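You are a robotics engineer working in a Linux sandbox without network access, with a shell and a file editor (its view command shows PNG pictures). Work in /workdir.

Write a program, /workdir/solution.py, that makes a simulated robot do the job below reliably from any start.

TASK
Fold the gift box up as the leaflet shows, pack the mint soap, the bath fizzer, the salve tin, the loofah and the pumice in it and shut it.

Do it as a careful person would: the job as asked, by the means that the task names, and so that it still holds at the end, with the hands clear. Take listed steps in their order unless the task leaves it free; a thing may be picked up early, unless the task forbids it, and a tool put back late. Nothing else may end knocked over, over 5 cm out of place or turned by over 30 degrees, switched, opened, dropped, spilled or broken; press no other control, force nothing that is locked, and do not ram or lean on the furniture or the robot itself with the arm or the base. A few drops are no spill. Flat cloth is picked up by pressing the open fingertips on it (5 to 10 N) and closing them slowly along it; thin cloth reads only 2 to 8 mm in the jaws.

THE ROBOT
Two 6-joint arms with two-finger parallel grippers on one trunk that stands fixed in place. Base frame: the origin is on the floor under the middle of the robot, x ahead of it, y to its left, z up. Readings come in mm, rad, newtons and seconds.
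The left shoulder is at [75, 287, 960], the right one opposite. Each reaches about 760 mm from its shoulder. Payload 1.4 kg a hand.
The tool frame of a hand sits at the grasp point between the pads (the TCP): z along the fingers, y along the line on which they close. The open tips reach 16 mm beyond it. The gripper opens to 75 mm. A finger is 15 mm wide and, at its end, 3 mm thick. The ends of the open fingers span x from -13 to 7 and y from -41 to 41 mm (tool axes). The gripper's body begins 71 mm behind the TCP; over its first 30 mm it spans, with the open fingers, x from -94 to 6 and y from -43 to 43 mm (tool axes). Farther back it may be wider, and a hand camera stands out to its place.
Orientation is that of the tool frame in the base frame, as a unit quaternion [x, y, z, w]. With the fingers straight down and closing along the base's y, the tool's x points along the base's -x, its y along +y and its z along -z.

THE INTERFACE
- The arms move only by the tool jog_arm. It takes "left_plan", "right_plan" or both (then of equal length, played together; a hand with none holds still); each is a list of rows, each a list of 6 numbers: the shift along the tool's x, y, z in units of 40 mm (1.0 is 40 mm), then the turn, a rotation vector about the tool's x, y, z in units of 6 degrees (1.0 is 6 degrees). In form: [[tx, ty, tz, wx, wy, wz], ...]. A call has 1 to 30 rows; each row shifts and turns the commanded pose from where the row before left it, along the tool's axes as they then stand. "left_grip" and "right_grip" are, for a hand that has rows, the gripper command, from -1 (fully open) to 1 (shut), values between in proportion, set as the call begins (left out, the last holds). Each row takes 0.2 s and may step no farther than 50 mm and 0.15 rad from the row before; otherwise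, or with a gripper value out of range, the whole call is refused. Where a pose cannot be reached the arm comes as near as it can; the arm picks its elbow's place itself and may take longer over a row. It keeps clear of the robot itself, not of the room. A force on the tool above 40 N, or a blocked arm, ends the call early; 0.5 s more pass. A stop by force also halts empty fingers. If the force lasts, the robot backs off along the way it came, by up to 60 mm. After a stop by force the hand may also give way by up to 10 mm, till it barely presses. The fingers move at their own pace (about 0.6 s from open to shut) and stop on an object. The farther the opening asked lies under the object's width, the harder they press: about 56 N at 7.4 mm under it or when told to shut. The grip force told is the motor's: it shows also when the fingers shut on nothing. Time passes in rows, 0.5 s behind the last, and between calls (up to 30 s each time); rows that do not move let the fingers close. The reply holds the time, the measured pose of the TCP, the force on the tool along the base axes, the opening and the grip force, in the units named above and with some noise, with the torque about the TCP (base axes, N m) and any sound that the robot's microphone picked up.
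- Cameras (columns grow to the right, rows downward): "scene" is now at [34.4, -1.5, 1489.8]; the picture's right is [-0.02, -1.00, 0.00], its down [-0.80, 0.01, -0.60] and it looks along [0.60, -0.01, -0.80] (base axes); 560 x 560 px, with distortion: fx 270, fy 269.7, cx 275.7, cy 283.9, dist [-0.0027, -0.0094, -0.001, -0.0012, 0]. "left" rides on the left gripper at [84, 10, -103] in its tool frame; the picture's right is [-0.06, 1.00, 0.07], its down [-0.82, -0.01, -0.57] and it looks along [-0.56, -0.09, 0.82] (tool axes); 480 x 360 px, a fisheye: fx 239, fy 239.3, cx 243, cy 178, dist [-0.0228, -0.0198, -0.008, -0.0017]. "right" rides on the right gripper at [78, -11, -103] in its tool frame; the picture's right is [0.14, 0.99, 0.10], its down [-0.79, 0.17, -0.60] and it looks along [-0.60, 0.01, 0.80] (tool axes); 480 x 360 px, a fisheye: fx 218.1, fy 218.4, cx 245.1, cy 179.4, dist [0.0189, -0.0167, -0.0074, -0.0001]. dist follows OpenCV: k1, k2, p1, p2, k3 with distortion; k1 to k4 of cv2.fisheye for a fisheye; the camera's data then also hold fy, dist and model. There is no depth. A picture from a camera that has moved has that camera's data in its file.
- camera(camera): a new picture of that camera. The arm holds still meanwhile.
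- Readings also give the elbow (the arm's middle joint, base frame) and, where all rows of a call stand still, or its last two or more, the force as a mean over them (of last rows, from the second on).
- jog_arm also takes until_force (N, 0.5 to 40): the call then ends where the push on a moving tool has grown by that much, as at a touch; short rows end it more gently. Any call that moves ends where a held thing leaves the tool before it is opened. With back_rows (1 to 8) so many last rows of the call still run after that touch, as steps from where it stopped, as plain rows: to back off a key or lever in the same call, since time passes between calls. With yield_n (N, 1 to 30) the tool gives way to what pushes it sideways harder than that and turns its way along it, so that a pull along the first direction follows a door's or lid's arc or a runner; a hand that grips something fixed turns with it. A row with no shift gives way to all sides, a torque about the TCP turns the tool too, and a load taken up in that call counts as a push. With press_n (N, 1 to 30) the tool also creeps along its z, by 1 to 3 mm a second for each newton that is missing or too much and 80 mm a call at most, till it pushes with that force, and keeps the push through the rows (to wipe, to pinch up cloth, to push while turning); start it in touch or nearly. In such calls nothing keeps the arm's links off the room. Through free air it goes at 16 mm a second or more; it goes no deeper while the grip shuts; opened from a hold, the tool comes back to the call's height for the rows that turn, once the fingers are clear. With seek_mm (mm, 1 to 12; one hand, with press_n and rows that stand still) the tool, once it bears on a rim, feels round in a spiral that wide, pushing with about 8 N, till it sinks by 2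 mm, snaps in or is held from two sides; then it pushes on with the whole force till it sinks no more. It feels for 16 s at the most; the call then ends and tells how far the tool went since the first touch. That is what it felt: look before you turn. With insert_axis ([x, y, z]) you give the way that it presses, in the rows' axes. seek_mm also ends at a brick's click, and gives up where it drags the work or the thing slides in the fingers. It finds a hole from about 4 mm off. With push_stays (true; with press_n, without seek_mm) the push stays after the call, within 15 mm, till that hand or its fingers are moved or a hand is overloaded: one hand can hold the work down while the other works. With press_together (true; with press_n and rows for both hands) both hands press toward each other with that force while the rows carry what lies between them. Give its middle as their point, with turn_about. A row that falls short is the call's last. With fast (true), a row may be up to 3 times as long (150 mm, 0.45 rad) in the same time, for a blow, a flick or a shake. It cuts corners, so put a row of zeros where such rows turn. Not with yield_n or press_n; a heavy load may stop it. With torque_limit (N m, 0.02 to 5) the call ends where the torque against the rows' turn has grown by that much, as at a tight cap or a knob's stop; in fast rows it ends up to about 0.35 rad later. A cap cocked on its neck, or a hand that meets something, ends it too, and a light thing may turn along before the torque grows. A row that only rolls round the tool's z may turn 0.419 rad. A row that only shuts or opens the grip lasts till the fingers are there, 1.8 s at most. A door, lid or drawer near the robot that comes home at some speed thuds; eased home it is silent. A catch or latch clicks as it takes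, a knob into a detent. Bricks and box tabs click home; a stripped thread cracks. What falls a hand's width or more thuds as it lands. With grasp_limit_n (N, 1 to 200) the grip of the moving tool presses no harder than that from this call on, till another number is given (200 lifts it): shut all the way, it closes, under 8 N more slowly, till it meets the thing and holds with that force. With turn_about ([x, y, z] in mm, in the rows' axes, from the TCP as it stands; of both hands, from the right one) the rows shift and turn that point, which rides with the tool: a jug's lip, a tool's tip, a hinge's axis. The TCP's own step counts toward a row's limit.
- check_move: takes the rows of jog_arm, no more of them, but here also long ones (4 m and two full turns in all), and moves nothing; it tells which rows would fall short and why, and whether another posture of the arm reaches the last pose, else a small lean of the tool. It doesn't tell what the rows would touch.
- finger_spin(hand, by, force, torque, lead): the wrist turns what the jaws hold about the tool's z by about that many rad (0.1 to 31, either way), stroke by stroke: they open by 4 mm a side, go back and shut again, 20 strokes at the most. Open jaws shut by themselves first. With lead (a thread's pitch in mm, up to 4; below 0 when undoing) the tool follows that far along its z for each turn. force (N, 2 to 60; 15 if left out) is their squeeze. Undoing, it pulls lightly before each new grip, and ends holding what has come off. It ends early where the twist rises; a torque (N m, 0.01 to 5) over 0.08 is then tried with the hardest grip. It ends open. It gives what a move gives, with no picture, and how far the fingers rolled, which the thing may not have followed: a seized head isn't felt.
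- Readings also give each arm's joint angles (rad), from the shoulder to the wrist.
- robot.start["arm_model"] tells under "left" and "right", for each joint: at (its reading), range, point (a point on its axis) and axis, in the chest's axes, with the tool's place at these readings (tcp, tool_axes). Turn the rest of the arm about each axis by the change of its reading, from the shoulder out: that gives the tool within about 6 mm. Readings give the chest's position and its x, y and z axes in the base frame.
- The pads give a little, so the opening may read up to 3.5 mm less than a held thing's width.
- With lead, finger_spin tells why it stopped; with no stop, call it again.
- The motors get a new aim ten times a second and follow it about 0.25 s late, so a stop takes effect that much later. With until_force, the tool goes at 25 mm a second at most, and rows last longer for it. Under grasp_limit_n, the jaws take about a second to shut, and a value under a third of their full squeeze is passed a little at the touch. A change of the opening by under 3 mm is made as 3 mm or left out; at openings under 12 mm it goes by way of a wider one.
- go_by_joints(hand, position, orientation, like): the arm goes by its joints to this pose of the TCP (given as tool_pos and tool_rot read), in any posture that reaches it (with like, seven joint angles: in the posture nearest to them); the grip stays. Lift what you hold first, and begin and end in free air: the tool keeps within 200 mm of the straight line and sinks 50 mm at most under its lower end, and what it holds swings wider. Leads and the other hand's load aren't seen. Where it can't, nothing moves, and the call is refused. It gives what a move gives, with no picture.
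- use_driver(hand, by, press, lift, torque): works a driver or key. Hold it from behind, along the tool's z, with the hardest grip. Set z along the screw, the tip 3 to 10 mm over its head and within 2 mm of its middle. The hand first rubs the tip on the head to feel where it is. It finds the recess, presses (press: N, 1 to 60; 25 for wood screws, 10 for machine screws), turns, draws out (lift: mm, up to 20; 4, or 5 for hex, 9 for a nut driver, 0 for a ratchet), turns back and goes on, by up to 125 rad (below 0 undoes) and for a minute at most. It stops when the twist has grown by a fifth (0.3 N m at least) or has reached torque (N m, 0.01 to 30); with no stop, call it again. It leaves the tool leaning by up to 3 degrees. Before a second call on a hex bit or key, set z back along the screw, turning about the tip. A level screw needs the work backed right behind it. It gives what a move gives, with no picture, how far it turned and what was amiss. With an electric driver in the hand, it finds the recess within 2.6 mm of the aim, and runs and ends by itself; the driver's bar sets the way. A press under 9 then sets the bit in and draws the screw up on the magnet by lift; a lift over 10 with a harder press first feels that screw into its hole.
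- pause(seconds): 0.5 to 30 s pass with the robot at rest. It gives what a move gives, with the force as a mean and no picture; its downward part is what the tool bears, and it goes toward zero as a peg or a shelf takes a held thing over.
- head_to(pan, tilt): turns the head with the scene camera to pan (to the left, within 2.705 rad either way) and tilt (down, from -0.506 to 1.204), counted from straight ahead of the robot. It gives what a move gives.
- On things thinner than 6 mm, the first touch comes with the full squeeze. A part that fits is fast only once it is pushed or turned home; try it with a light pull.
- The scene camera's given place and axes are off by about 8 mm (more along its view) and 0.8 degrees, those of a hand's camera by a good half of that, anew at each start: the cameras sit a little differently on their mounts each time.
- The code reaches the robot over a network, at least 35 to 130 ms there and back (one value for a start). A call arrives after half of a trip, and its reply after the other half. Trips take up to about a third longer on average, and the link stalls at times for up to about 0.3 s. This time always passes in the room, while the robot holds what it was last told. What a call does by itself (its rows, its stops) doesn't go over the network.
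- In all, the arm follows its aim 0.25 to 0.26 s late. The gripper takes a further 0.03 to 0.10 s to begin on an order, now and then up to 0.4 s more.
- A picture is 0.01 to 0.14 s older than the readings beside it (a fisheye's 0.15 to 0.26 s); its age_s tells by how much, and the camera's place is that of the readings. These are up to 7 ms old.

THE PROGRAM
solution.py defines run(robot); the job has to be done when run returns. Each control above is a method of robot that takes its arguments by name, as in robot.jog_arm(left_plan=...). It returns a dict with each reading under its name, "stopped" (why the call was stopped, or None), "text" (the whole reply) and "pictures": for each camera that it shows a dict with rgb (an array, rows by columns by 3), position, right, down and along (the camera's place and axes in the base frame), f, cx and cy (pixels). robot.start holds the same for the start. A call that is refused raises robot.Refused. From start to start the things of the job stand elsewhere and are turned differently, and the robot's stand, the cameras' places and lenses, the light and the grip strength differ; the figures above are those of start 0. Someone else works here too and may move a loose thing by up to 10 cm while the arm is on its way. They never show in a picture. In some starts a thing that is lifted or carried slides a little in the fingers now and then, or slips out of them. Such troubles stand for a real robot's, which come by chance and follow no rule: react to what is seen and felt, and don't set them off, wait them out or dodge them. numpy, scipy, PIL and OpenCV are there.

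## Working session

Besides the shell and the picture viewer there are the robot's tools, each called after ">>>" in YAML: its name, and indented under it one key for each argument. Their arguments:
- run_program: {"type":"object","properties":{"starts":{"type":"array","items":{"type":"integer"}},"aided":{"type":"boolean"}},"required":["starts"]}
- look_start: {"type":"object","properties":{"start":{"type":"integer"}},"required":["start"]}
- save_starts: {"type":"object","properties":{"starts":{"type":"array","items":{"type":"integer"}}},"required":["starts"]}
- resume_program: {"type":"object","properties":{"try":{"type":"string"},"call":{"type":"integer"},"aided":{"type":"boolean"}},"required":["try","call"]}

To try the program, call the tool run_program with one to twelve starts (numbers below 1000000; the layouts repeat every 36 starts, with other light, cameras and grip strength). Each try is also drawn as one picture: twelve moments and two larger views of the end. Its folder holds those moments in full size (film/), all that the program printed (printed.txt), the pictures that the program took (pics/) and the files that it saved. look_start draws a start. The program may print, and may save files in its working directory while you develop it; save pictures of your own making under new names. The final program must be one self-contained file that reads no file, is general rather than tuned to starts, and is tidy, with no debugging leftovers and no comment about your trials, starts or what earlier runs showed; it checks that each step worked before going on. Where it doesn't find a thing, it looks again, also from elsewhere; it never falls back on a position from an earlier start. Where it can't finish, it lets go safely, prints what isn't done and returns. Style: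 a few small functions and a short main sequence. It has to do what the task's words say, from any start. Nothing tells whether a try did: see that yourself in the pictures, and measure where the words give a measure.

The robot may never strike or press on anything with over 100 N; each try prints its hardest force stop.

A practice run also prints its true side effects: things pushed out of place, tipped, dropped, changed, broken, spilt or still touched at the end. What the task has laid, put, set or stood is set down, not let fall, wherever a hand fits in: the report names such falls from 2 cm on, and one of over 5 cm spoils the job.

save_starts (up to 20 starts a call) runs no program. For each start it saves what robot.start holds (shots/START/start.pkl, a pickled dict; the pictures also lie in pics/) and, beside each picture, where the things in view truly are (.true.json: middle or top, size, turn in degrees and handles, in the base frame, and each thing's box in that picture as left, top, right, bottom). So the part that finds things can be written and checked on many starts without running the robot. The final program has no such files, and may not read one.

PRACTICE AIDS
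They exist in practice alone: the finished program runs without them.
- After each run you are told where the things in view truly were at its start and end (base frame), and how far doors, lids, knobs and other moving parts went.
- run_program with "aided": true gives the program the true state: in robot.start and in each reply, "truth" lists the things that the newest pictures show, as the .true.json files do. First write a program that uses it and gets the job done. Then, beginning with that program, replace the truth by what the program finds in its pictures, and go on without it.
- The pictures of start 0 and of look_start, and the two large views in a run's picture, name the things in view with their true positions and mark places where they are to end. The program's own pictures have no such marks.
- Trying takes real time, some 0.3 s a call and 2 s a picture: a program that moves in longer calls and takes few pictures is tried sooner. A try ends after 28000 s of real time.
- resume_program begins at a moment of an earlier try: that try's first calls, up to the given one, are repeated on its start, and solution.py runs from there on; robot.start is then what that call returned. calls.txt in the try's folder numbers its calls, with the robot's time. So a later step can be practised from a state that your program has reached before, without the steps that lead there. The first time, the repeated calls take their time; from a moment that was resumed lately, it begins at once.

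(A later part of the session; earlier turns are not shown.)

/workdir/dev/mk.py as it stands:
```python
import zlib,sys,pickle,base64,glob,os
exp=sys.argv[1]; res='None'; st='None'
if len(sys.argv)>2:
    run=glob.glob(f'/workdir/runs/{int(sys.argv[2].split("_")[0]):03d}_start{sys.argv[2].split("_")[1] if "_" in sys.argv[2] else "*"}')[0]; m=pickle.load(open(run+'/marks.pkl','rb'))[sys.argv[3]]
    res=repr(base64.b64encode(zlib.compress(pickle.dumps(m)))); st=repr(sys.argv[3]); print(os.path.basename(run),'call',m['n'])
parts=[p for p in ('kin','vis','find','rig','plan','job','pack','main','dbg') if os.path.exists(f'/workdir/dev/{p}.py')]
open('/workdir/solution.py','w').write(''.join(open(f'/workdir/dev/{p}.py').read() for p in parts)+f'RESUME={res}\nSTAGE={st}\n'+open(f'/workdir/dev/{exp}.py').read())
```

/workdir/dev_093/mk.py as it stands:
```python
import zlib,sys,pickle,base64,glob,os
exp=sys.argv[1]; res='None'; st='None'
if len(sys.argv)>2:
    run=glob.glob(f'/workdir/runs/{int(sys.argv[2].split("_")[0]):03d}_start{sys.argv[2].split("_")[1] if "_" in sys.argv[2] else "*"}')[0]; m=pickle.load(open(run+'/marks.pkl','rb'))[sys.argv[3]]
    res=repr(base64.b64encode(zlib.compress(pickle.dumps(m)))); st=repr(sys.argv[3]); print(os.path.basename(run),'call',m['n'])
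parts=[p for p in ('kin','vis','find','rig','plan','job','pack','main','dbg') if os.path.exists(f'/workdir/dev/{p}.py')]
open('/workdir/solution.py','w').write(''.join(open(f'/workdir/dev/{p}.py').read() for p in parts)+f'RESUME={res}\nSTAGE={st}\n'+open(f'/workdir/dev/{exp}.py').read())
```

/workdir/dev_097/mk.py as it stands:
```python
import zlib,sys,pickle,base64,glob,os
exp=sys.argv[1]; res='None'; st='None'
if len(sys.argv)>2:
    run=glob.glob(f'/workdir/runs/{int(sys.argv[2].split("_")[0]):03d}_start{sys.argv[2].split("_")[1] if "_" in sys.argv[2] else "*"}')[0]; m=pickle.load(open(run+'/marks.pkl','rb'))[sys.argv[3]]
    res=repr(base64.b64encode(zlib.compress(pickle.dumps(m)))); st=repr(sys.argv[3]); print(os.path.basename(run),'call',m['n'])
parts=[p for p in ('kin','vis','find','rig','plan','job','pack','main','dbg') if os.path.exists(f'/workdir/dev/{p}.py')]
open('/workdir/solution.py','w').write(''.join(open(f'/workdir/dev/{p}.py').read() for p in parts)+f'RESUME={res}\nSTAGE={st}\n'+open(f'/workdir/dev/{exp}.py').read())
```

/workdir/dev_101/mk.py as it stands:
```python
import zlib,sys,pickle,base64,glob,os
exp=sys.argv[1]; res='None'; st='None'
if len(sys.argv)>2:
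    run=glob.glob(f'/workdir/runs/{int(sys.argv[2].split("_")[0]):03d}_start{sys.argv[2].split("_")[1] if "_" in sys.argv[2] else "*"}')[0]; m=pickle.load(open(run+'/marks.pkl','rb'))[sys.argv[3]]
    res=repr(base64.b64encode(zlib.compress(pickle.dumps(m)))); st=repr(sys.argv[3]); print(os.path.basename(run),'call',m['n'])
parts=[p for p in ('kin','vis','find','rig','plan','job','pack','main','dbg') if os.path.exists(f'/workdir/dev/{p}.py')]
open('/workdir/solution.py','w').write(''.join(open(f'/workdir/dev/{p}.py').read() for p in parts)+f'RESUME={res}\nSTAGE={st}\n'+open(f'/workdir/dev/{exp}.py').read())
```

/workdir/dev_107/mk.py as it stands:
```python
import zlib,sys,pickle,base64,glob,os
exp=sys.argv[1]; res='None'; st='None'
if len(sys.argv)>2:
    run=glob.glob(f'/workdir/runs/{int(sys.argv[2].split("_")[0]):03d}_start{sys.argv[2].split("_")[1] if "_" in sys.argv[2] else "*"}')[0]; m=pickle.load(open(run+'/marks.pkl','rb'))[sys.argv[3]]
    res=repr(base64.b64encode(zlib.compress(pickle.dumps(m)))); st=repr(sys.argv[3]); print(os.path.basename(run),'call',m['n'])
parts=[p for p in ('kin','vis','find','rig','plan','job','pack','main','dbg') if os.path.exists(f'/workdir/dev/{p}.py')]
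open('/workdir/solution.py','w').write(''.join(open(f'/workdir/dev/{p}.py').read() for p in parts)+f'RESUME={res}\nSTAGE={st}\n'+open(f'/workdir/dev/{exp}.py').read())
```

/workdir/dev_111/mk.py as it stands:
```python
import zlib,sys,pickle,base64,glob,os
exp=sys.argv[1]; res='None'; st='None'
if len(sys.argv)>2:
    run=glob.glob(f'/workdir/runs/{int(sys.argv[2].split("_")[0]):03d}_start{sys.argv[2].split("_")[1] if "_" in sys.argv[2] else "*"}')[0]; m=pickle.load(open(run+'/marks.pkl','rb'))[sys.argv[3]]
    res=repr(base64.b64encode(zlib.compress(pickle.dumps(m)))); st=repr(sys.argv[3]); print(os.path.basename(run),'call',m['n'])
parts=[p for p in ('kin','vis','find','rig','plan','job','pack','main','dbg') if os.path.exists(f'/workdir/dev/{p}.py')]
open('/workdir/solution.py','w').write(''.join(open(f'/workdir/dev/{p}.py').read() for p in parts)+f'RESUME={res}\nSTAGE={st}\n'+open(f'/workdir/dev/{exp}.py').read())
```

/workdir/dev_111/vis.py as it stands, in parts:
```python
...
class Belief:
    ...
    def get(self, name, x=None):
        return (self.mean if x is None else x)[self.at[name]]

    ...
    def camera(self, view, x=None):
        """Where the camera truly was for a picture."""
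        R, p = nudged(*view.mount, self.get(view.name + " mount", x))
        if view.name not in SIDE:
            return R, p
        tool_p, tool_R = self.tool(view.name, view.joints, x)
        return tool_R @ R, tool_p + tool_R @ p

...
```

>>> run_program:
  starts: [71,100084,250021,500011,720016,900022]

```text
start 71: the program ran to its end; ended at 1571 s after 1020 calls; force stops 4, the hardest at 52 N; side effects: gb board was pushed out of place; picture: runs/115_start71/film.png
truly, at the start (base frame, mm): gift box middle [457.0, 195.0, 745.0], turned -96.0 degrees; mint soap middle [388.0, -117.0, 761.0], turned 48.0 degrees; gift box inside top [459.0, 195.0, 746.0], turned -96.0 degrees; bath fizzer middle [488.0, -57.0, 763.0], turned 31.0 degrees; salve tin middle [522.0, -164.0, 762.0], turned -7.0 degrees; loofah middle [435.0, -183.0, 763.0]; pumice middle [554.0, -221.0, 763.0], turned 26.0 degrees; treats board middle [496.0, -167.0, 748.0], turned 35.0 degrees; gift box right front ear middle [342.0, 86.0, 745.0], turned to -0.0 degrees (shut 90.0, open 0.0); gift box inner wall middle [302.0, 212.0, 745.0], turned to -0.0 degrees (shut 90.0, open 0.0); gift box wall top middle [329.0, 209.0, 745.0], turned to -0.0 degrees (shut 90.0, open 0.0); gift box front wall middle [356.0, 206.0, 745.0], turned to -0.0 degrees (shut 90.0, open 0.0); gift box right side middle [444.0, 75.0, 745.0], turned to 0.0 degrees (shut 90.0, open 0.0); gift box left front ear middle [368.0, 327.0, 745.0], turned to -0.0 degrees (shut 90.0, open 0.0); gift box left side middle [470.0, 316.0, 745.0], turned to 0.0 degrees (shut 90.0, open 0.0); gift box right back ear middle [544.0, 64.0, 745.0], turned to 0.0 degrees (shut 90.0, open 0.0)
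truly, at the end (base frame, mm): gift box middle [414.0, 46.0, 745.0], turned 25.0 degrees; mint soap middle [379.0, -10.0, 756.0], turned 53.0 degrees; gift box inside top [413.0, 47.0, 746.0], turned 25.0 degrees; bath fizzer middle [448.0, 86.0, 757.0], turned 127.0 degrees; salve tin middle [384.0, 68.0, 757.0], turned -94.0 degrees; loofah middle [333.0, 45.0, 758.0]; pumice middle [461.0, 39.0, 758.0], turned 155.0 degrees; treats board middle [574.0, -232.0, 748.0], turned 46.0 degrees
truly, parts that move: gift box right front ear turns from 90 (shut) to 0 (open) degrees: -0 at the start, -27.8 to 152 on the way, 89.6 at the end; gift box inner wall turns from 90 (shut) to 0 (open) degrees: -0 at the start, -0 to 108.9 on the way, 88.6 at the end; gift box wall top turns from 90 (shut) to 0 (open) degrees: -0 at the start, -0 to 97.3 on the way, 90.5 at the end; gift box front wall turns from 90 (shut) to 0 (open) degrees: -0 at the start, -0 to 90.5 on the way, 89.4 at the end; gift box right side turns from 90 (shut) to 0 (open) degrees: 0 at the start, 0 to 147.8 on the way, 89.9 at the end; gift box left front ear turns from 90 (shut) to 0 (open) degrees: -0 at the start, -28.8 to 152.8 on the way, 89.6 at the end; gift box left side turns from 90 (shut) to 0 (open) degrees: 0 at the start, 0 to 148.5 on the way, 89.6 at the end; gift box right back ear turns from 90 (shut) to 0 (open) degrees: 0 at the start, -27.8 to 157.9 on the way, 90.1 at the end
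Not done, as the card does not stay folded: shut the lid.

start 100084: the program ran to its end; ended at 1209 s after 764 calls; force stops 0; side effects: none; picture: runs/115_start100084/film.png
truly, at the start (base frame, mm): gift box middle [402.0, 112.0, 734.0], turned -85.0 degrees; mint soap middle [329.0, -206.0, 751.0], turned 18.0 degrees; gift box inside top [403.0, 112.0, 735.0], turned -85.0 degrees; bath fizzer middle [431.0, -239.0, 753.0], turned -47.0 degrees; salve tin middle [373.0, -111.0, 752.0], turned -178.0 degrees; loofah middle [464.0, -149.0, 754.0]; pumice middle [510.0, -245.0, 751.0], turned 14.0 degrees; gift box wall top middle [273.0, 100.0, 734.0], turned to -0.0 degrees (shut 90.0, open 0.0); gift box right front ear middle [311.0, -18.0, 734.0], turned to -0.0 degrees (shut 90.0, open 0.0); gift box inner wall middle [246.0, 98.0, 734.0], turned to -0.0 degrees (shut 90.0, open 0.0); gift box front wall middle [301.0, 103.0, 734.0], turned to -0.0 degrees (shut 90.0, open 0.0); gift box right side middle [413.0, -9.0, 734.0], turned to 0.0 degrees (shut 90.0, open 0.0); treats board middle [430.0, -203.0, 737.0], turned 66.0 degrees; gift box left front ear middle [289.0, 223.0, 734.0], turned to -0.0 degrees (shut 90.0, open 0.0); gift box left side middle [391.0, 232.0, 734.0], turned to 0.0 degrees (shut 90.0, open 0.0); gift box right back ear middle [513.0, 0.0, 734.0], turned to 0.0 degrees (shut 90.0, open 0.0)
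truly, at the end (base frame, mm): gift box middle [351.0, 71.0, 734.0], turned -12.0 degrees; mint soap middle [397.0, 32.0, 745.0], turned 137.0 degrees; gift box inside top [351.0, 73.0, 735.0], turned -12.0 degrees; bath fizzer middle [299.0, 119.0, 747.0], turned -102.0 degrees; salve tin middle [347.0, 46.0, 746.0], turned -23.0 degrees; loofah middle [376.0, 102.0, 748.0]; pumice middle [301.0, 62.0, 745.0], turned 31.0 degrees; treats board middle [430.0, -203.0, 737.0], turned 66.0 degrees; gift box left back ear middle [298.0, 157.0, 758.0], turned to 89.4 degrees (shut 90.0, open 0.0)
truly, parts that move: gift box wall top turns from 90 (shut) to 0 (open) degrees: -0 at the start, -0.2 to 97.1 on the way, 90.9 at the end; gift box right front ear turns from 90 (shut) to 0 (open) degrees: -0 at the start, -29.9 to 158.1 on the way, 89.6 at the end; gift box inner wall turns from 90 (shut) to 0 (open) degrees: -0 at the start, -0 to 107.3 on the way, 88.3 at the end; gift box front wall turns from 90 (shut) to 0 (open) degrees: -0 at the start, -0.7 to 90.7 on the way, 89.4 at the end; gift box right side turns from 90 (shut) to 0 (open) degrees: 0 at the start, 0 to 148.7 on the way, 90.4 at the end; gift box left front ear turns from 90 (shut) to 0 (open) degrees: -0 at the start, -27.8 to 148 on the way, 89.6 at the end; gift box left side turns from 90 (shut) to 0 (open) degrees: 0 at the start, 0 to 148.2 on the way, 90 at the end; gift box right back ear turns from 90 (shut) to 0 (open) degrees: 0 at the start, -30.4 to 158.4 on the way, 88 at the end

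start 250021: the program ran to its end; ended at 1248 s after 796 calls; force stops 0; side effects: none; picture: runs/115_start250021/film.png
truly, at the start (base frame, mm): gift box middle [365.0, 100.0, 746.0], turned -59.0 degrees; mint soap middle [437.0, -298.0, 764.0], turned 70.0 degrees; gift box inside top [366.0, 100.0, 748.0], turned -59.0 degrees; bath fizzer middle [386.0, -233.0, 766.0], turned 90.0 degrees; salve tin middle [439.0, -161.0, 765.0], turned 143.0 degrees; loofah middle [499.0, -220.0, 766.0]; pumice middle [514.0, -146.0, 765.0], turned -90.0 degrees; gift box front wall middle [278.0, 47.0, 746.0], turned to -0.0 degrees (shut 90.0, open 0.0); gift box wall top middle [255.0, 32.0, 746.0], turned to -0.0 degrees (shut 90.0, open 0.0); gift box inner wall middle [231.0, 18.0, 746.0], turned to -0.0 degrees (shut 90.0, open 0.0); gift box right front ear middle [340.0, -57.0, 746.0], turned to -0.0 degrees (shut 90.0, open 0.0); gift box left front ear middle [214.0, 149.0, 746.0], turned to -0.0 degrees (shut 90.0, open 0.0); treats board middle [473.0, -206.0, 749.0], turned 129.0 degrees; gift box right side middle [428.0, -4.0, 746.0], turned to 0.0 degrees (shut 90.0, open 0.0); gift box left side middle [302.0, 203.0, 746.0], turned to 0.0 degrees (shut 90.0, open 0.0); gift box back wall middle [451.0, 152.0, 746.0], turned to -0.0 degrees (shut 90.0, open 0.0)
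truly, at the end (base frame, mm): gift box middle [357.0, 81.0, 746.0], turned -12.0 degrees; mint soap middle [297.0, 62.0, 758.0], turned 17.0 degrees; gift box inside top [358.0, 83.0, 748.0], turned -12.0 degrees; bath fizzer middle [347.0, 50.0, 760.0], turned -102.0 degrees; salve tin middle [303.0, 121.0, 759.0], turned 133.0 degrees; loofah middle [379.0, 104.0, 760.0]; pumice middle [406.0, 39.0, 759.0], turned -43.0 degrees; treats board middle [473.0, -206.0, 749.0], turned 129.0 degrees; gift box left back ear middle [306.0, 167.0, 770.0], turned to 89.5 degrees (shut 90.0, open 0.0)
truly, parts that move: gift box front wall turns from 90 (shut) to 0 (open) degrees: -0 at the start, -0.7 to 90.9 on the way, 89.4 at the end; gift box wall top turns from 90 (shut) to 0 (open) degrees: -0 at the start, -0.2 to 97.9 on the way, 94.2 at the end; gift box inner wall turns from 90 (shut) to 0 (open) degrees: -0 at the start, -0 to 108.4 on the way, 84.9 at the end; gift box right front ear turns from 90 (shut) to 0 (open) degrees: -0 at the start, -28.8 to 154 on the way, 89.6 at the end; gift box left front ear turns from 90 (shut) to 0 (open) degrees: -0 at the start, -31.3 to 141.7 on the way, 89.6 at the end; gift box right side turns from 90 (shut) to 0 (open) degrees: 0 at the start, 0 to 148.4 on the way, 90.3 at the end; gift box left side turns from 90 (shut) to 0 (open) degrees: 0 at the start, 0 to 149 on the way, 91.5 at the end; gift box back wall turns from 90 (shut) to 0 (open) degrees: -0 at the start, -1.3 to 87.7 on the way, 87.7 at the end

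start 500011: the program ran to its end; ended at 975 s after 666 calls; force stops 0; side effects: none; picture: runs/115_start500011/film.png
truly, at the start (base frame, mm): gift box middle [358.0, 343.0, 747.0], turned -76.0 degrees; mint soap middle [372.0, 74.0, 764.0], turned 19.0 degrees; gift box inside top [359.0, 344.0, 748.0], turned -76.0 degrees; bath fizzer middle [480.0, 27.0, 765.0], turned -118.0 degrees; salve tin middle [456.0, 83.0, 764.0], turned 66.0 degrees; loofah middle [397.0, 4.0, 766.0]; pumice middle [442.0, -61.0, 765.0], turned 137.0 degrees; gift box right front ear middle [287.0, 202.0, 747.0], turned to -0.0 degrees (shut 90.0, open 0.0); gift box right side middle [386.0, 226.0, 747.0], turned to 0.0 degrees (shut 90.0, open 0.0); gift box front wall middle [259.0, 320.0, 747.0], turned to -0.0 degrees (shut 90.0, open 0.0); gift box wall top middle [232.0, 313.0, 747.0], turned to -0.0 degrees (shut 90.0, open 0.0); gift box inner wall middle [206.0, 307.0, 747.0], turned to -0.0 degrees (shut 90.0, open 0.0); gift box right back ear middle [484.0, 249.0, 747.0], turned to 0.0 degrees (shut 90.0, open 0.0); gift box back wall middle [456.0, 367.0, 747.0], turned to -0.0 degrees (shut 90.0, open 0.0); gift box left front ear middle [230.0, 437.0, 747.0], turned to -0.0 degrees (shut 90.0, open 0.0); gift box left side middle [329.0, 461.0, 747.0], turned to 0.0 degrees (shut 90.0, open 0.0)
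truly, at the end (base frame, mm): gift box middle [359.0, 250.0, 747.0], turned 0.0 degrees; mint soap middle [372.0, 74.0, 764.0], turned 19.0 degrees; gift box inside top [359.0, 252.0, 748.0], turned 0.0 degrees; bath fizzer middle [480.0, 27.0, 765.0], turned -118.0 degrees; salve tin middle [456.0, 83.0, 764.0], turned 66.0 degrees; loofah middle [397.0, 4.0, 766.0]; pumice middle [442.0, -61.0, 765.0], turned 137.0 degrees; gift box lid flap middle [361.0, 506.0, 834.0], turned to 71.6 degrees (shut 90.0, open 0.0); gift box left lid wing middle [269.0, 436.0, 808.0], turned to 92.5 degrees (shut 90.0, open 0.0); gift box lid middle [361.0, 439.0, 790.0], turned to -1.3 degrees (shut 90.0, open 0.0); gift box right lid wing middle [451.0, 435.0, 808.0], turned to 93.6 degrees (shut 90.0, open 0.0); gift box left back ear middle [291.0, 325.0, 770.0], turned to 88.0 degrees (shut 90.0, open 0.0); gift box back wall middle [360.0, 350.0, 756.0], turned to 21.6 degrees (shut 90.0, open 0.0); gift box right back ear middle [429.0, 321.0, 771.0], turned to 93.4 degrees (shut 90.0, open 0.0); gift box left side middle [264.0, 251.0, 771.0], turned to 91.6 degrees (shut 90.0, open 0.0); gift box right side middle [456.0, 249.0, 771.0], turned to 90.7 degrees (shut 90.0, open 0.0)
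truly, parts that move: gift box right front ear turns from 90 (shut) to 0 (open) degrees: -0 at the start, -30.3 to 154.7 on the way, 89.6 at the end; gift box right side turns from 90 (shut) to 0 (open) degrees: 0 at the start, 0 to 148.8 on the way, 90.7 at the end; gift box front wall turns from 90 (shut) to 0 (open) degrees: -0 at the start, -1.4 to 90.9 on the way, 89.5 at the end; gift box wall top turns from 90 (shut) to 0 (open) degrees: -0 at the start, -0.2 to 97.6 on the way, 93.9 at the end; gift box inner wall turns from 90 (shut) to 0 (open) degrees: -0 at the start, -0 to 109.2 on the way, 85.3 at the end; gift box right back ear turns from 90 (shut) to 0 (open) degrees: 0 at the start, -30.9 to 169.1 on the way, 93.4 at the end; gift box back wall turns from 90 (shut) to 0 (open) degrees: -0 at the start, -1.4 to 55.8 on the way, 21.6 at the end; gift box left front ear turns from 90 (shut) to 0 (open) degrees: -0 at the start, -28.9 to 149.8 on the way, 89.6 at the end
Not done, as there is no room to work on the box: pack the treats, shut the lid.

start 720016: the program ran to its end; ended at 1333 s after 826 calls; force stops 0; side effects: none; picture: runs/115_start720016/film.png
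truly, at the start (base frame, mm): gift box middle [471.0, 174.0, 740.0], turned -79.0 degrees; mint soap middle [560.0, -179.0, 758.0], turned 65.0 degrees; gift box inside top [472.0, 174.0, 742.0], turned -79.0 degrees; bath fizzer middle [543.0, -244.0, 758.0], turned -9.0 degrees; salve tin middle [509.0, -142.0, 758.0], turned -109.0 degrees; loofah middle [458.0, -236.0, 759.0]; pumice middle [424.0, -159.0, 758.0], turned -116.0 degrees; gift box inner wall middle [317.0, 143.0, 740.0], turned to -0.0 degrees (shut 90.0, open 0.0); gift box wall top middle [344.0, 148.0, 740.0], turned to -0.0 degrees (shut 90.0, open 0.0); gift box front wall middle [371.0, 154.0, 740.0], turned to -0.0 degrees (shut 90.0, open 0.0); gift box right front ear middle [394.0, 35.0, 740.0], turned to -0.0 degrees (shut 90.0, open 0.0); treats board middle [489.0, -188.0, 743.0], turned -98.0 degrees; gift box left front ear middle [346.0, 272.0, 740.0], turned to -0.0 degrees (shut 90.0, open 0.0); gift box right side middle [495.0, 55.0, 740.0], turned to 0.0 degrees (shut 90.0, open 0.0); gift box left side middle [447.0, 293.0, 740.0], turned to 0.0 degrees (shut 90.0, open 0.0); gift box back wall middle [570.0, 194.0, 740.0], turned to -0.0 degrees (shut 90.0, open 0.0)
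truly, at the end (base frame, mm): gift box middle [349.0, 87.0, 740.0], turned -2.0 degrees; mint soap middle [295.0, 53.0, 753.0], turned -5.0 degrees; gift box inside top [349.0, 88.0, 742.0], turned -2.0 degrees; bath fizzer middle [297.0, 118.0, 753.0], turned -116.0 degrees; salve tin middle [373.0, 119.0, 752.0], turned 130.0 degrees; loofah middle [350.0, 46.0, 753.0]; pumice middle [401.0, 57.0, 752.0], turned -29.0 degrees; treats board middle [489.0, -188.0, 743.0], turned -98.0 degrees; gift box left back ear middle [282.0, 162.0, 765.0], turned to 89.4 degrees (shut 90.0, open 0.0); gift box back wall middle [351.0, 164.0, 765.0], turned to 87.5 degrees (shut 90.0, open 0.0)
truly, parts that move: gift box inner wall turns from 90 (shut) to 0 (open) degrees: -0 at the start, -0 to 108.3 on the way, 97.3 at the end; gift box wall top turns from 90 (shut) to 0 (open) degrees: -0 at the start, -0 to 97.6 on the way, 81.7 at the end; gift box front wall turns from 90 (shut) to 0 (open) degrees: -0 at the start, -0 to 90.5 on the way, 89.5 at the end; gift box right front ear turns from 90 (shut) to 0 (open) degrees: -0 at the start, -27.9 to 157.5 on the way, 89.6 at the end; gift box left front ear turns from 90 (shut) to 0 (open) degrees: -0 at the start, -28.6 to 150 on the way, 89.6 at the end; gift box right side turns from 90 (shut) to 0 (open) degrees: 0 at the start, 0 to 148.2 on the way, 90.5 at the end; gift box left side turns from 90 (shut) to 0 (open) degrees: 0 at the start, 0 to 148.4 on the way, 90.2 at the end; gift box back wall turns from 90 (shut) to 0 (open) degrees: -0 at the start, -1.3 to 89.4 on the way, 87.5 at the end

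start 900022: the program ran to its end; ended at 1341 s after 892 calls; force stops 0; side effects: none; picture: runs/115_start900022/film.png
truly, at the start (base frame, mm): gift box middle [274.0, 236.0, 743.0], turned 36.0 degrees; mint soap middle [291.0, -101.0, 762.0], turned -48.0 degrees; gift box inside top [273.0, 237.0, 745.0], turned 36.0 degrees; bath fizzer middle [365.0, -128.0, 762.0], turned -24.0 degrees; salve tin middle [307.0, -30.0, 761.0], turned 136.0 degrees; loofah middle [357.0, -64.0, 762.0]; pumice middle [436.0, -64.0, 762.0], turned -21.0 degrees; treats board middle [362.0, -78.0, 746.0], turned 86.0 degrees; gift box front wall middle [333.0, 154.0, 743.0], turned to -0.0 degrees (shut 90.0, open 0.0); gift box wall top middle [350.0, 131.0, 743.0], turned to -0.0 degrees (shut 90.0, open 0.0); gift box inner wall middle [366.0, 109.0, 743.0], turned to -0.0 degrees (shut 90.0, open 0.0); gift box left front ear middle [236.0, 82.0, 743.0], turned to -0.0 degrees (shut 90.0, open 0.0); gift box left side middle [176.0, 164.0, 743.0], turned to 0.0 degrees (shut 90.0, open 0.0); gift box right front ear middle [432.0, 224.0, 743.0], turned to -0.0 degrees (shut 90.0, open 0.0); gift box right side middle [372.0, 307.0, 743.0], turned to -0.0 degrees (shut 90.0, open 0.0); gift box back wall middle [214.0, 318.0, 743.0], turned to -0.0 degrees (shut 90.0, open 0.0)
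truly, at the end (base frame, mm): gift box middle [331.0, 130.0, 743.0], turned -2.0 degrees; mint soap middle [382.0, 100.0, 756.0], turned -31.0 degrees; gift box inside top [331.0, 131.0, 745.0], turned -2.0 degrees; bath fizzer middle [381.0, 174.0, 756.0], turned 37.0 degrees; salve tin middle [350.0, 141.0, 755.0], turned -50.0 degrees; loofah middle [303.0, 173.0, 756.0]; pumice middle [300.0, 110.0, 756.0], turned 86.0 degrees; gift box left back ear middle [265.0, 205.0, 767.0], turned to 89.5 degrees (shut 90.0, open 0.0); gift box back wall middle [333.0, 207.0, 768.0], turned to 87.5 degrees (shut 90.0, open 0.0); gift box right back ear middle [402.0, 201.0, 768.0], turned to 89.4 degrees (shut 90.0, open 0.0)
truly, parts that move: gift box front wall turns from 90 (shut) to 0 (open) degrees: -0 at the start, -0.6 to 90.9 on the way, 89.4 at the end; gift box wall top turns from 90 (shut) to 0 (open) degrees: -0 at the start, -0.2 to 97.5 on the way, 91.9 at the end; gift box inner wall turns from 90 (shut) to 0 (open) degrees: -0 at the start, -0 to 109.8 on the way, 87.3 at the end; gift box left front ear turns from 90 (shut) to 0 (open) degrees: -0 at the start, -23.3 to 142.8 on the way, 89.6 at the end; gift box left side turns from 90 (shut) to 0 (open) degrees: 0 at the start, 0 to 146.1 on the way, 91.5 at the end; gift box right front ear turns from 90 (shut) to 0 (open) degrees: -0 at the start, -35.1 to 153.5 on the way, 89.6 at the end; gift box right side turns from 90 (shut) to 0 (open) degrees: -0 at the start, -0 to 149.9 on the way, 90 at the end; gift box back wall turns from 90 (shut) to 0 (open) degrees: -0 at the start, -1.4 to 87.5 on the way, 87.5 at the end
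```

```bash
cd /workdir && cp solution.py final_v2.py; tail runs/115_*/printed.txt; dev/E 115
```

```text
==> runs/115_start100084/printed.txt <==

==> runs/115_start250021/printed.txt <==

==> runs/115_start500011/printed.txt <==
Not done, as there is no room to work on the box: pack the treats, shut the lid.

==> runs/115_start71/printed.txt <==
Not done, as the card does not stay folded: shut the lid.

==> runs/115_start720016/printed.txt <==

==> runs/115_start900022/printed.txt <==
```

View /tmp/a.png

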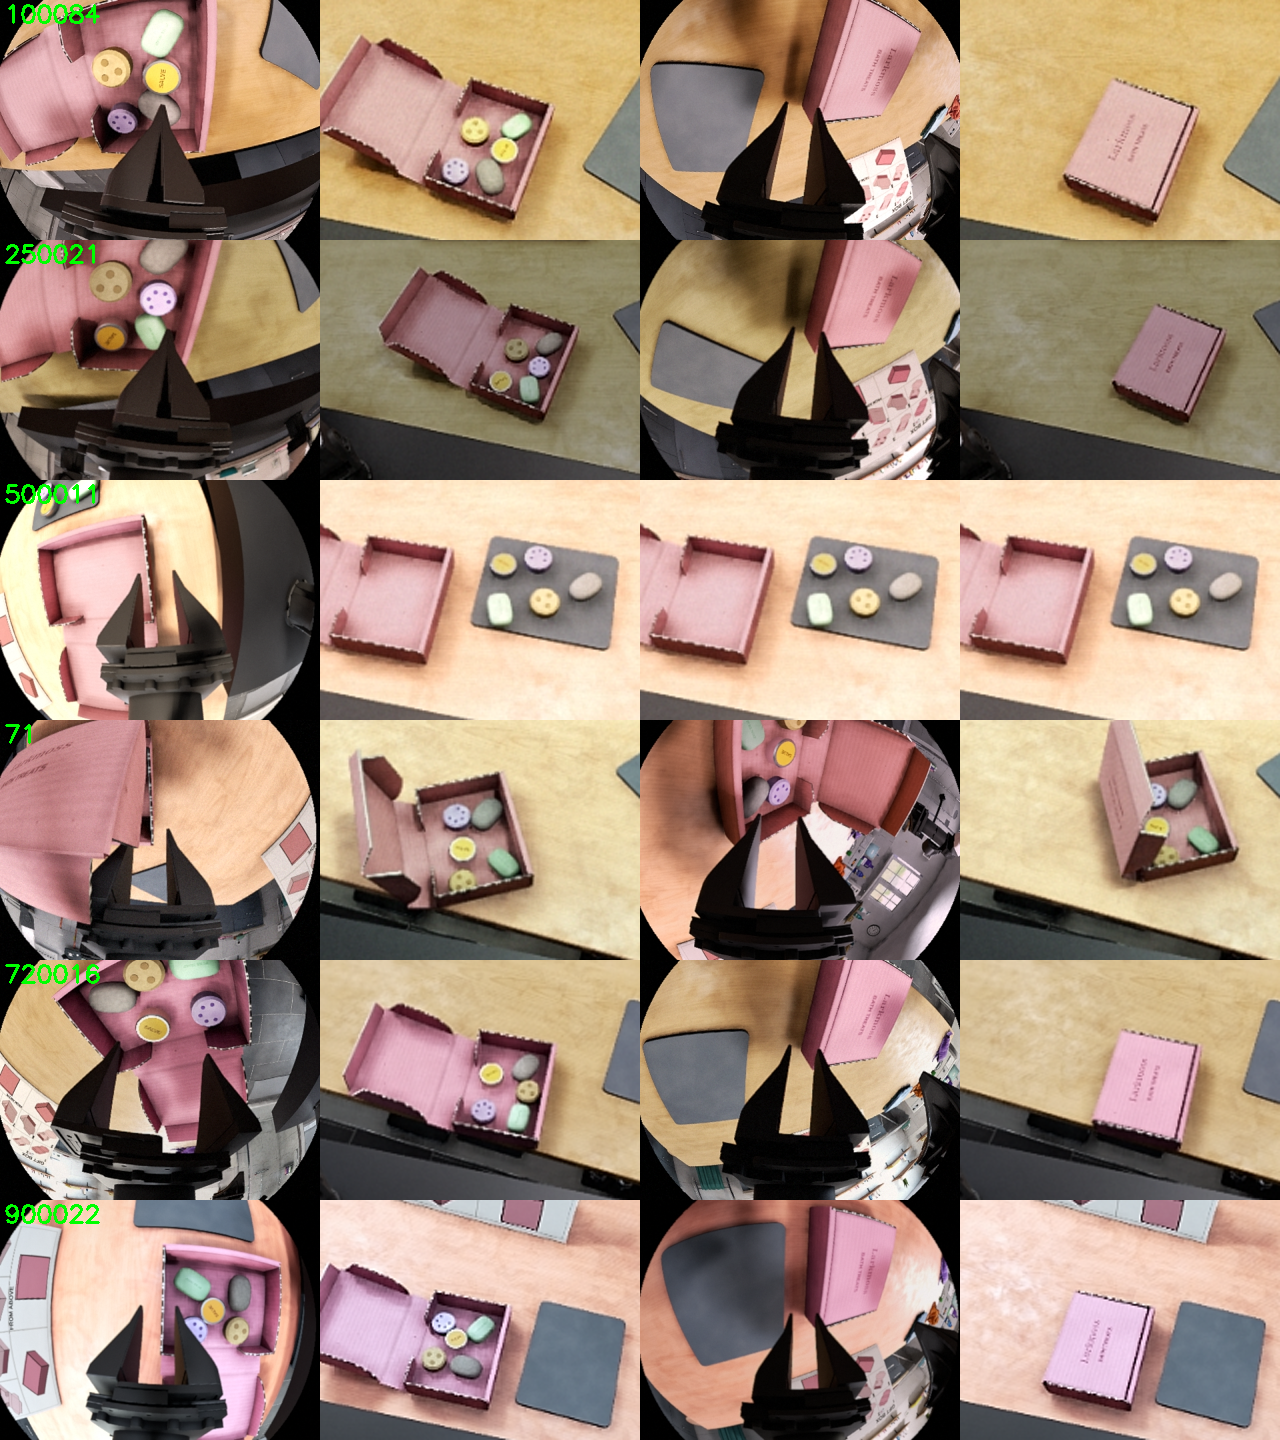

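```bash
cd /workdir; ls runs/115_start71/pics/*.png | sed 's/.*\///;s/.png//' | sort -n | tail -42 | tr '\n' ' '; echo; grep -n -E "camera|go_by" runs/115_start71/calls.txt | tail -60 | awk '{printf "%s:%s:%s ", $1,$2,substr($4,1,1)}' | sed 's/[0-9]*:\([0-9]*:[0-9]*\)\.[0-9]/\1/g'; cat > dev/M <<'E'
#!/usr/bin/env python3
# montage of an unaided run's pictures: run first last (negative indices)
import sys,glob,cv2,numpy as np
a=sys.argv[1]; d=glob.glob(f'/workdir/runs/{a.split("_")[0]}_start{a.split("_")[1]}')[0]
P=sorted(glob.glob(d+'/pics/*.png'),key=lambda f:int(f.split('/')[-1].split('_')[0]))[int(sys.argv[2]):int(sys.argv[3]) or None]; o=[]
for f in P:
    im=cv2.imread(f); im=im[180:360,150:390] if 'scene' in f else im
    im=cv2.resize(im,(320,240),interpolation=cv2.INTER_CUBIC); cv2.putText(im,f.split('/')[-1][:-4],(4,18),0,0.6,(0,255,0),2); o.append(im)
o+=[0*o[0]]*(-len(o)%4); cv2.imwrite('/tmp/a.png',np.vstack([np.hstack(o[i:i+4]) for i in range(0,len(o),4)]))
E
chmod +x dev/M; dev/M 115_71 -32 -16
```

```text
739_scene 743_right 747_right 756_right 765_scene 767_scene 771_right 773_right 777_right 781_right 793_right 802_right 805_scene 809_left 814_right 827_right 838_right 841_scene 845_right 869_right 873_scene 877_left 882_scene 886_right 907_scene 911_right 931_scene 935_right 955_scene 959_left 967_scene 971_left 980_scene 984_left 997_scene 1001_left 1014_scene 1018_left 1028_left 1031_scene 1035_right 1060_scene 
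717:1062:c 726:1074:c 728:1075:c 730:1082:g 732:1083:c 734:1084:c 736:1090:g 738:1092:c 740:1096:g 742:1097:c 754:1113:c 763:1124:c 766:1128:c 768:1144:g 770:1145:c 773:1162:g 775:1164:c 788:1178:c 798:1190:c 801:1195:c 803:1199:g 805:1200:c 814:1210:g 829:1244:c 833:1251:c 835:1261:g 837:1262:c 842:1270:c 844:1278:g 846:1279:c 853:1288:g 867:1309:c 869:1317:g 871:1318:c 877:1327:g 891:1349:c 893:1357:g 895:1358:c 901:1366:g 915:1387:c 917:1400:g 919:1401:c 927:1412:c 929:1423:g 931:1424:c 940:1436:c 942:1453:g 944:1454:c 957:1470:c 959:1484:g 961:1485:c 974:1500:c 976:1508:g 978:1509:c 988:1521:c 991:1525:c 993:1532:g 995:1533:c 1001:1542:g 1020:1571:c 
```

View /tmp/a.png

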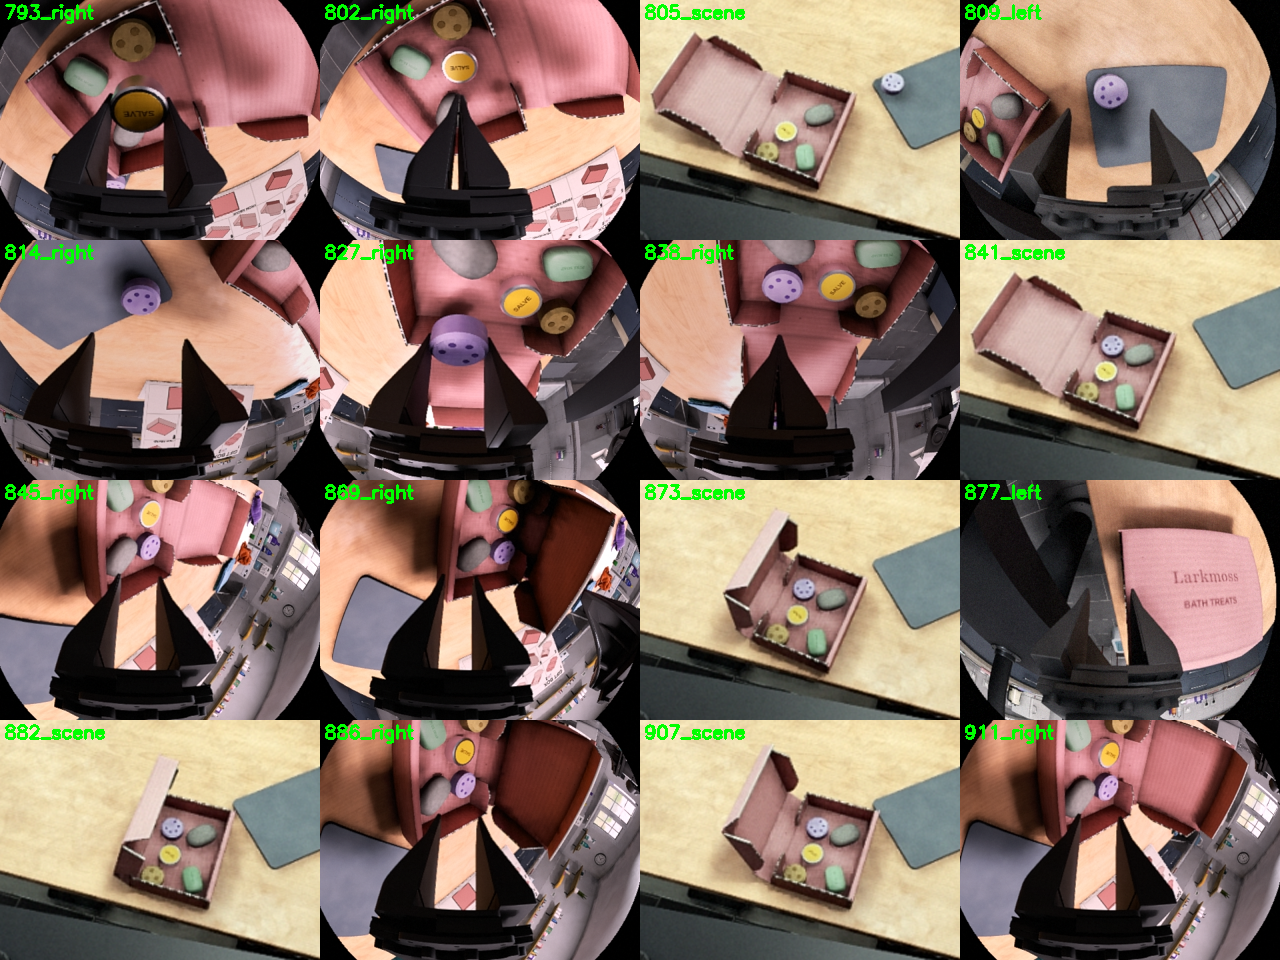

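```bash
cd /workdir && sed -n 814,829p runs/115_start71/calls.txt | tr '\n' ';'; cat > solution.py <<'E'
def run(robot):
    T = {}
    for c in ("left", "right", "scene"):
        T.update({t['name']: t for t in robot.camera(camera=c)['truth']})
    print({k[9:]: t['now'] for k, t in T.items() if 'now' in t}, T.get('gift box'), robot.start['left_ft_force'], robot.start['left_tool_pos'])
E
cp solution.py dev/probe.py
```

```text
814 1210.8 s go_by_joints;815 1212.2 s jog_arm;816 1215.8 s jog_arm;817 1217.9 s jog_arm;818 1220.1 s jog_arm;819 1220.9 s jog_arm;820 1222.2 s jog_arm;821 1224.5 s jog_arm;822 1225.9 s jog_arm;823 1227.9 s jog_arm;824 1229.0 s jog_arm;825 1230.6 s jog_arm;826 1241.1 s pause;827 1243.1 s jog_arm;828 1244.2 s pause;829 1244.2 s camera;
```

>>> resume_program:
  try: "115_start71"
  call: 826
  aided: true

```text
start 71: the program ran to its end; ended at 1241 s after 3 calls; force stops 0; side effects: gb lid is still touched; picture: runs/116_start71/film.png
truly, at the start (base frame, mm): gift box middle [457.0, 195.0, 745.0], turned -96.0 degrees; mint soap middle [388.0, -117.0, 761.0], turned 48.0 degrees; gift box inside top [459.0, 195.0, 746.0], turned -96.0 degrees; bath fizzer middle [488.0, -57.0, 763.0], turned 31.0 degrees; salve tin middle [522.0, -164.0, 762.0], turned -7.0 degrees; loofah middle [435.0, -183.0, 763.0]; pumice middle [554.0, -221.0, 763.0], turned 26.0 degrees; treats board middle [496.0, -167.0, 748.0], turned 35.0 degrees; gift box right front ear middle [342.0, 86.0, 745.0], turned to -0.0 degrees (shut 90.0, open 0.0); gift box inner wall middle [302.0, 212.0, 745.0], turned to -0.0 degrees (shut 90.0, open 0.0); gift box wall top middle [329.0, 209.0, 745.0], turned to -0.0 degrees (shut 90.0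, open 0.0); gift box front wall middle [356.0, 206.0, 745.0], turned to -0.0 degrees (shut 90.0, open 0.0); gift box right side middle [444.0, 75.0, 745.0], turned to 0.0 degrees (shut 90.0, open 0.0); gift box left front ear middle [368.0, 327.0, 745.0], turned to -0.0 degrees (shut 90.0, open 0.0); gift box left side middle [470.0, 316.0, 745.0], turned to 0.0 degrees (shut 90.0, open 0.0); gift box right back ear middle [544.0, 64.0, 745.0], turned to 0.0 degrees (shut 90.0, open 0.0)
truly, at the end (base frame, mm): gift box lid middle [351.0, 90.0, 797.0], turned to 86.8 degrees (shut 90.0, open 0.0); gift box wall top middle [333.0, 14.0, 794.0], turned to 88.0 degrees (shut 90.0, open 0.0); gift box lid flap middle [330.0, 2.0, 793.0], turned to 24.4 degrees (shut 90.0, open 0.0); gift box inner wall middle [334.0, 18.0, 770.0], turned to 91.2 degrees (shut 90.0, open 0.0); gift box front wall middle [332.0, 11.0, 769.0], turned to 89.4 degrees (shut 90.0, open 0.0); gift box back wall middle [367.0, 160.0, 769.0], turned to 90.5 degrees (shut 90.0, open 0.0); gift box left lid wing middle [260.0, 107.0, 779.0], turned to 88.3 degrees (shut 90.0, open 0.0); gift box left side middle [256.0, 108.0, 769.0], turned to 91.1 degrees (shut 90.0, open 0.0); gift box left back ear middle [300.0, 172.0, 769.0], turned to 90.0 degrees (shut 90.0, open 0.0); treats board middle [496.0, -167.0, 748.0], turned 35.0 degrees
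truly, parts that move: gift box right front ear turns from 90 (shut) to 0 (open) degrees: -0 at the start, -27.8 to 152 on the way, 89.6 at the end; gift box inner wall turns from 90 (shut) to 0 (open) degrees: -0 at the start, -0 to 108.9 on the way, 91.2 at the end; gift box wall top turns from 90 (shut) to 0 (open) degrees: -0 at the start, -0 to 97.3 on the way, 88 at the end; gift box front wall turns from 90 (shut) to 0 (open) degrees: -0 at the start, -0 to 90.5 on the way, 89.4 at the end; gift box right side turns from 90 (shut) to 0 (open) degrees: 0 at the start, 0 to 147.8 on the way, 90.6 at the end; gift box left front ear turns from 90 (shut) to 0 (open) degrees: -0 at the start, -28.8 to 152.8 on the way, 89.6 at the end; gift box left side turns from 90 (shut) to 0 (open) degrees: 0 at the start, 0 to 148.5 on the way, 91.1 at the end; gift box right back ear turns from 90 (shut) to 0 (open) degrees: 0 at the start, -27.8 to 157.9 on the way, 88.7 at the end
{'lid': 86.8, 'wall top': 88.0, 'lid flap': 24.4, 'inner wall': 91.2, 'front wall': 89.4, 'back wall': 90.5, 'left lid wing': 88.3, 'left side': 91.1, 'right lid wing': 91.1, 'left back ear': 90.0} {'name': 'gift box', 'centre': [350.0, 86.0, 745.0], 'size': [193.0, 153.0, 3.0], 'yaw': -13.0, 'tilt': 0, 'foot_top_z': [743.0, 746.0]} [0.4, -0.5, 12.1] [345.3, 86.5, 809.7]
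```

```bash
cd /workdir && dev/M 116_71 -3 0; python3 dev/mk.py e1
```

```text
(no output)
```

View /tmp/a.png

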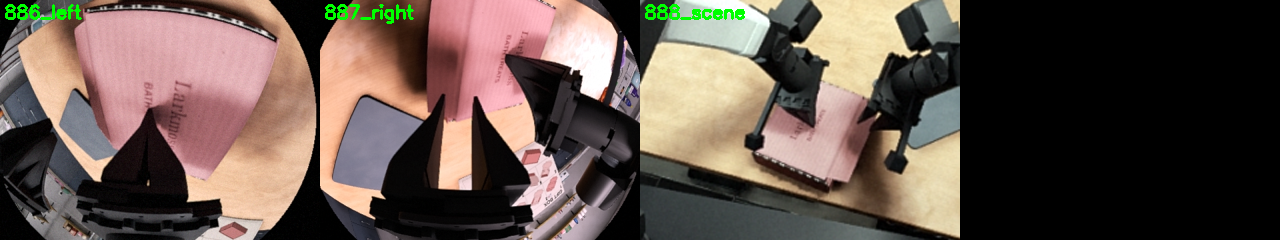

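>>> run_program:
  starts: [71,500011]
  aided: true

```text
start 71: the program ran to its end; ended at 1327 s after 898 calls; force stops 0; side effects: none; picture: runs/117_start71/film.png
truly, at the start (base frame, mm): gift box middle [457.0, 195.0, 745.0], turned -96.0 degrees; mint soap middle [388.0, -117.0, 761.0], turned 48.0 degrees; gift box inside top [459.0, 195.0, 746.0], turned -96.0 degrees; bath fizzer middle [488.0, -57.0, 763.0], turned 31.0 degrees; salve tin middle [522.0, -164.0, 762.0], turned -7.0 degrees; loofah middle [435.0, -183.0, 763.0]; pumice middle [554.0, -221.0, 763.0], turned 26.0 degrees; treats board middle [496.0, -167.0, 748.0], turned 35.0 degrees; gift box right front ear middle [342.0, 86.0, 745.0], turned to -0.0 degrees (shut 90.0, open 0.0); gift box inner wall middle [302.0, 212.0, 745.0], turned to -0.0 degrees (shut 90.0, open 0.0); gift box wall top middle [329.0, 209.0, 745.0], turned to -0.0 degrees (shut 90.0, open 0.0); gift box front wall middle [356.0, 206.0, 745.0], turned to -0.0 degrees (shut 90.0, open 0.0); gift box right side middle [444.0, 75.0, 745.0], turned to 0.0 degrees (shut 90.0, open 0.0); gift box left front ear middle [368.0, 327.0, 745.0], turned to -0.0 degrees (shut 90.0, open 0.0); gift box left side middle [470.0, 316.0, 745.0], turned to 0.0 degrees (shut 90.0, open 0.0); gift box right back ear middle [544.0, 64.0, 745.0], turned to 0.0 degrees (shut 90.0, open 0.0)
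truly, at the end (base frame, mm): gift box middle [331.0, 81.0, 745.0], turned -7.0 degrees; mint soap middle [275.0, 58.0, 756.0], turned 20.0 degrees; gift box inside top [331.0, 83.0, 746.0], turned -7.0 degrees; bath fizzer middle [325.0, 86.0, 757.0], turned 26.0 degrees; salve tin middle [380.0, 117.0, 757.0], turned 77.0 degrees; loofah middle [282.0, 125.0, 758.0]; pumice middle [372.0, 56.0, 758.0], turned 126.0 degrees; gift box left back ear middle [272.0, 162.0, 769.0], turned to 89.5 degrees (shut 90.0, open 0.0); treats board middle [496.0, -167.0, 748.0], turned 35.0 degrees; gift box back wall middle [340.0, 159.0, 769.0], turned to 87.5 degrees (shut 90.0, open 0.0)
truly, parts that move: gift box right front ear turns from 90 (shut) to 0 (open) degrees: -0 at the start, -29.1 to 153.3 on the way, 89.6 at the end; gift box inner wall turns from 90 (shut) to 0 (open) degrees: -0 at the start, -0 to 109.1 on the way, 90.1 at the end; gift box wall top turns from 90 (shut) to 0 (open) degrees: -0 at the start, -0 to 97.3 on the way, 89.1 at the end; gift box front wall turns from 90 (shut) to 0 (open) degrees: -0 at the start, -0 to 90.5 on the way, 89.4 at the end; gift box right side turns from 90 (shut) to 0 (open) degrees: 0 at the start, 0 to 148.5 on the way, 90.6 at the end; gift box left front ear turns from 90 (shut) to 0 (open) degrees: -0 at the start, -26.3 to 158 on the way, 89.6 at the end; gift box left side turns from 90 (shut) to 0 (open) degrees: 0 at the start, 0 to 147.2 on the way, 91.5 at the end; gift box right back ear turns from 90 (shut) to 0 (open) degrees: 0 at the start, -29.6 to 156.6 on the way, 88.3 at the end

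start 500011: the program ran to its end; ended at 1017 s after 707 calls; force stops 0; side effects: none; picture: runs/117_start500011/film.png
truly, at the start (base frame, mm): gift box middle [358.0, 343.0, 747.0], turned -76.0 degrees; mint soap middle [372.0, 74.0, 764.0], turned 19.0 degrees; gift box inside top [359.0, 344.0, 748.0], turned -76.0 degrees; bath fizzer middle [480.0, 27.0, 765.0], turned -118.0 degrees; salve tin middle [456.0, 83.0, 764.0], turned 66.0 degrees; loofah middle [397.0, 4.0, 766.0]; pumice middle [442.0, -61.0, 765.0], turned 137.0 degrees; gift box right front ear middle [287.0, 202.0, 747.0], turned to -0.0 degrees (shut 90.0, open 0.0); gift box right side middle [386.0, 226.0, 747.0], turned to 0.0 degrees (shut 90.0, open 0.0); gift box front wall middle [259.0, 320.0, 747.0], turned to -0.0 degrees (shut 90.0, open 0.0); gift box wall top middle [232.0, 313.0, 747.0], turned to -0.0 degrees (shut 90.0, open 0.0); gift box inner wall middle [206.0, 307.0, 747.0], turned to -0.0 degrees (shut 90.0, open 0.0); gift box right back ear middle [484.0, 249.0, 747.0], turned to 0.0 degrees (shut 90.0, open 0.0); gift box back wall middle [456.0, 367.0, 747.0], turned to -0.0 degrees (shut 90.0, open 0.0); gift box left front ear middle [230.0, 437.0, 747.0], turned to -0.0 degrees (shut 90.0, open 0.0); gift box left side middle [329.0, 461.0, 747.0], turned to 0.0 degrees (shut 90.0, open 0.0)
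truly, at the end (base frame, mm): gift box middle [346.0, 249.0, 747.0], turned 0.0 degrees; mint soap middle [372.0, 74.0, 764.0], turned 19.0 degrees; gift box inside top [346.0, 250.0, 748.0], turned 0.0 degrees; bath fizzer middle [480.0, 27.0, 765.0], turned -118.0 degrees; salve tin middle [456.0, 83.0, 764.0], turned 66.0 degrees; loofah middle [397.0, 4.0, 766.0]; pumice middle [442.0, -61.0, 765.0], turned 137.0 degrees; gift box lid flap middle [347.0, 504.0, 835.0], turned to 71.7 degrees (shut 90.0, open 0.0); gift box left lid wing middle [255.0, 434.0, 808.0], turned to 92.4 degrees (shut 90.0, open 0.0); gift box lid middle [346.0, 438.0, 790.0], turned to -1.1 degrees (shut 90.0, open 0.0); gift box right lid wing middle [438.0, 434.0, 808.0], turned to 92.2 degrees (shut 90.0, open 0.0); gift box left back ear middle [278.0, 323.0, 770.0], turned to 88.1 degrees (shut 90.0, open 0.0); gift box back wall middle [346.0, 348.0, 756.0], turned to 21.6 degrees (shut 90.0, open 0.0); gift box right back ear middle [415.0, 322.0, 771.0], turned to 88.7 degrees (shut 90.0, open 0.0); gift box left side middle [250.0, 249.0, 771.0], turned to 91.6 degrees (shut 90.0, open 0.0); gift box right side middle [442.0, 248.0, 771.0], turned to 90.6 degrees (shut 90.0, open 0.0)
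truly, parts that move: gift box right front ear turns from 90 (shut) to 0 (open) degrees: -0 at the start, -30.2 to 155.6 on the way, 89.6 at the end; gift box right side turns from 90 (shut) to 0 (open) degrees: 0 at the start, 0 to 148.7 on the way, 90.6 at the end; gift box front wall turns from 90 (shut) to 0 (open) degrees: -0 at the start, -1.3 to 90.6 on the way, 89.4 at the end; gift box wall top turns from 90 (shut) to 0 (open) degrees: -0 at the start, -0.2 to 98 on the way, 93.5 at the end; gift box inner wall turns from 90 (shut) to 0 (open) degrees: -0 at the start, -0 to 108.1 on the way, 85.7 at the end; gift box right back ear turns from 90 (shut) to 0 (open) degrees: 0 at the start, -30.7 to 158.4 on the way, 88.7 at the end; gift box back wall turns from 90 (shut) to 0 (open) degrees: -0 at the start, -1.4 to 54.6 on the way, 21.6 at the end; gift box left front ear turns from 90 (shut) to 0 (open) degrees: -0 at the start, -27.8 to 155.7 on the way, 89.6 at the end
```

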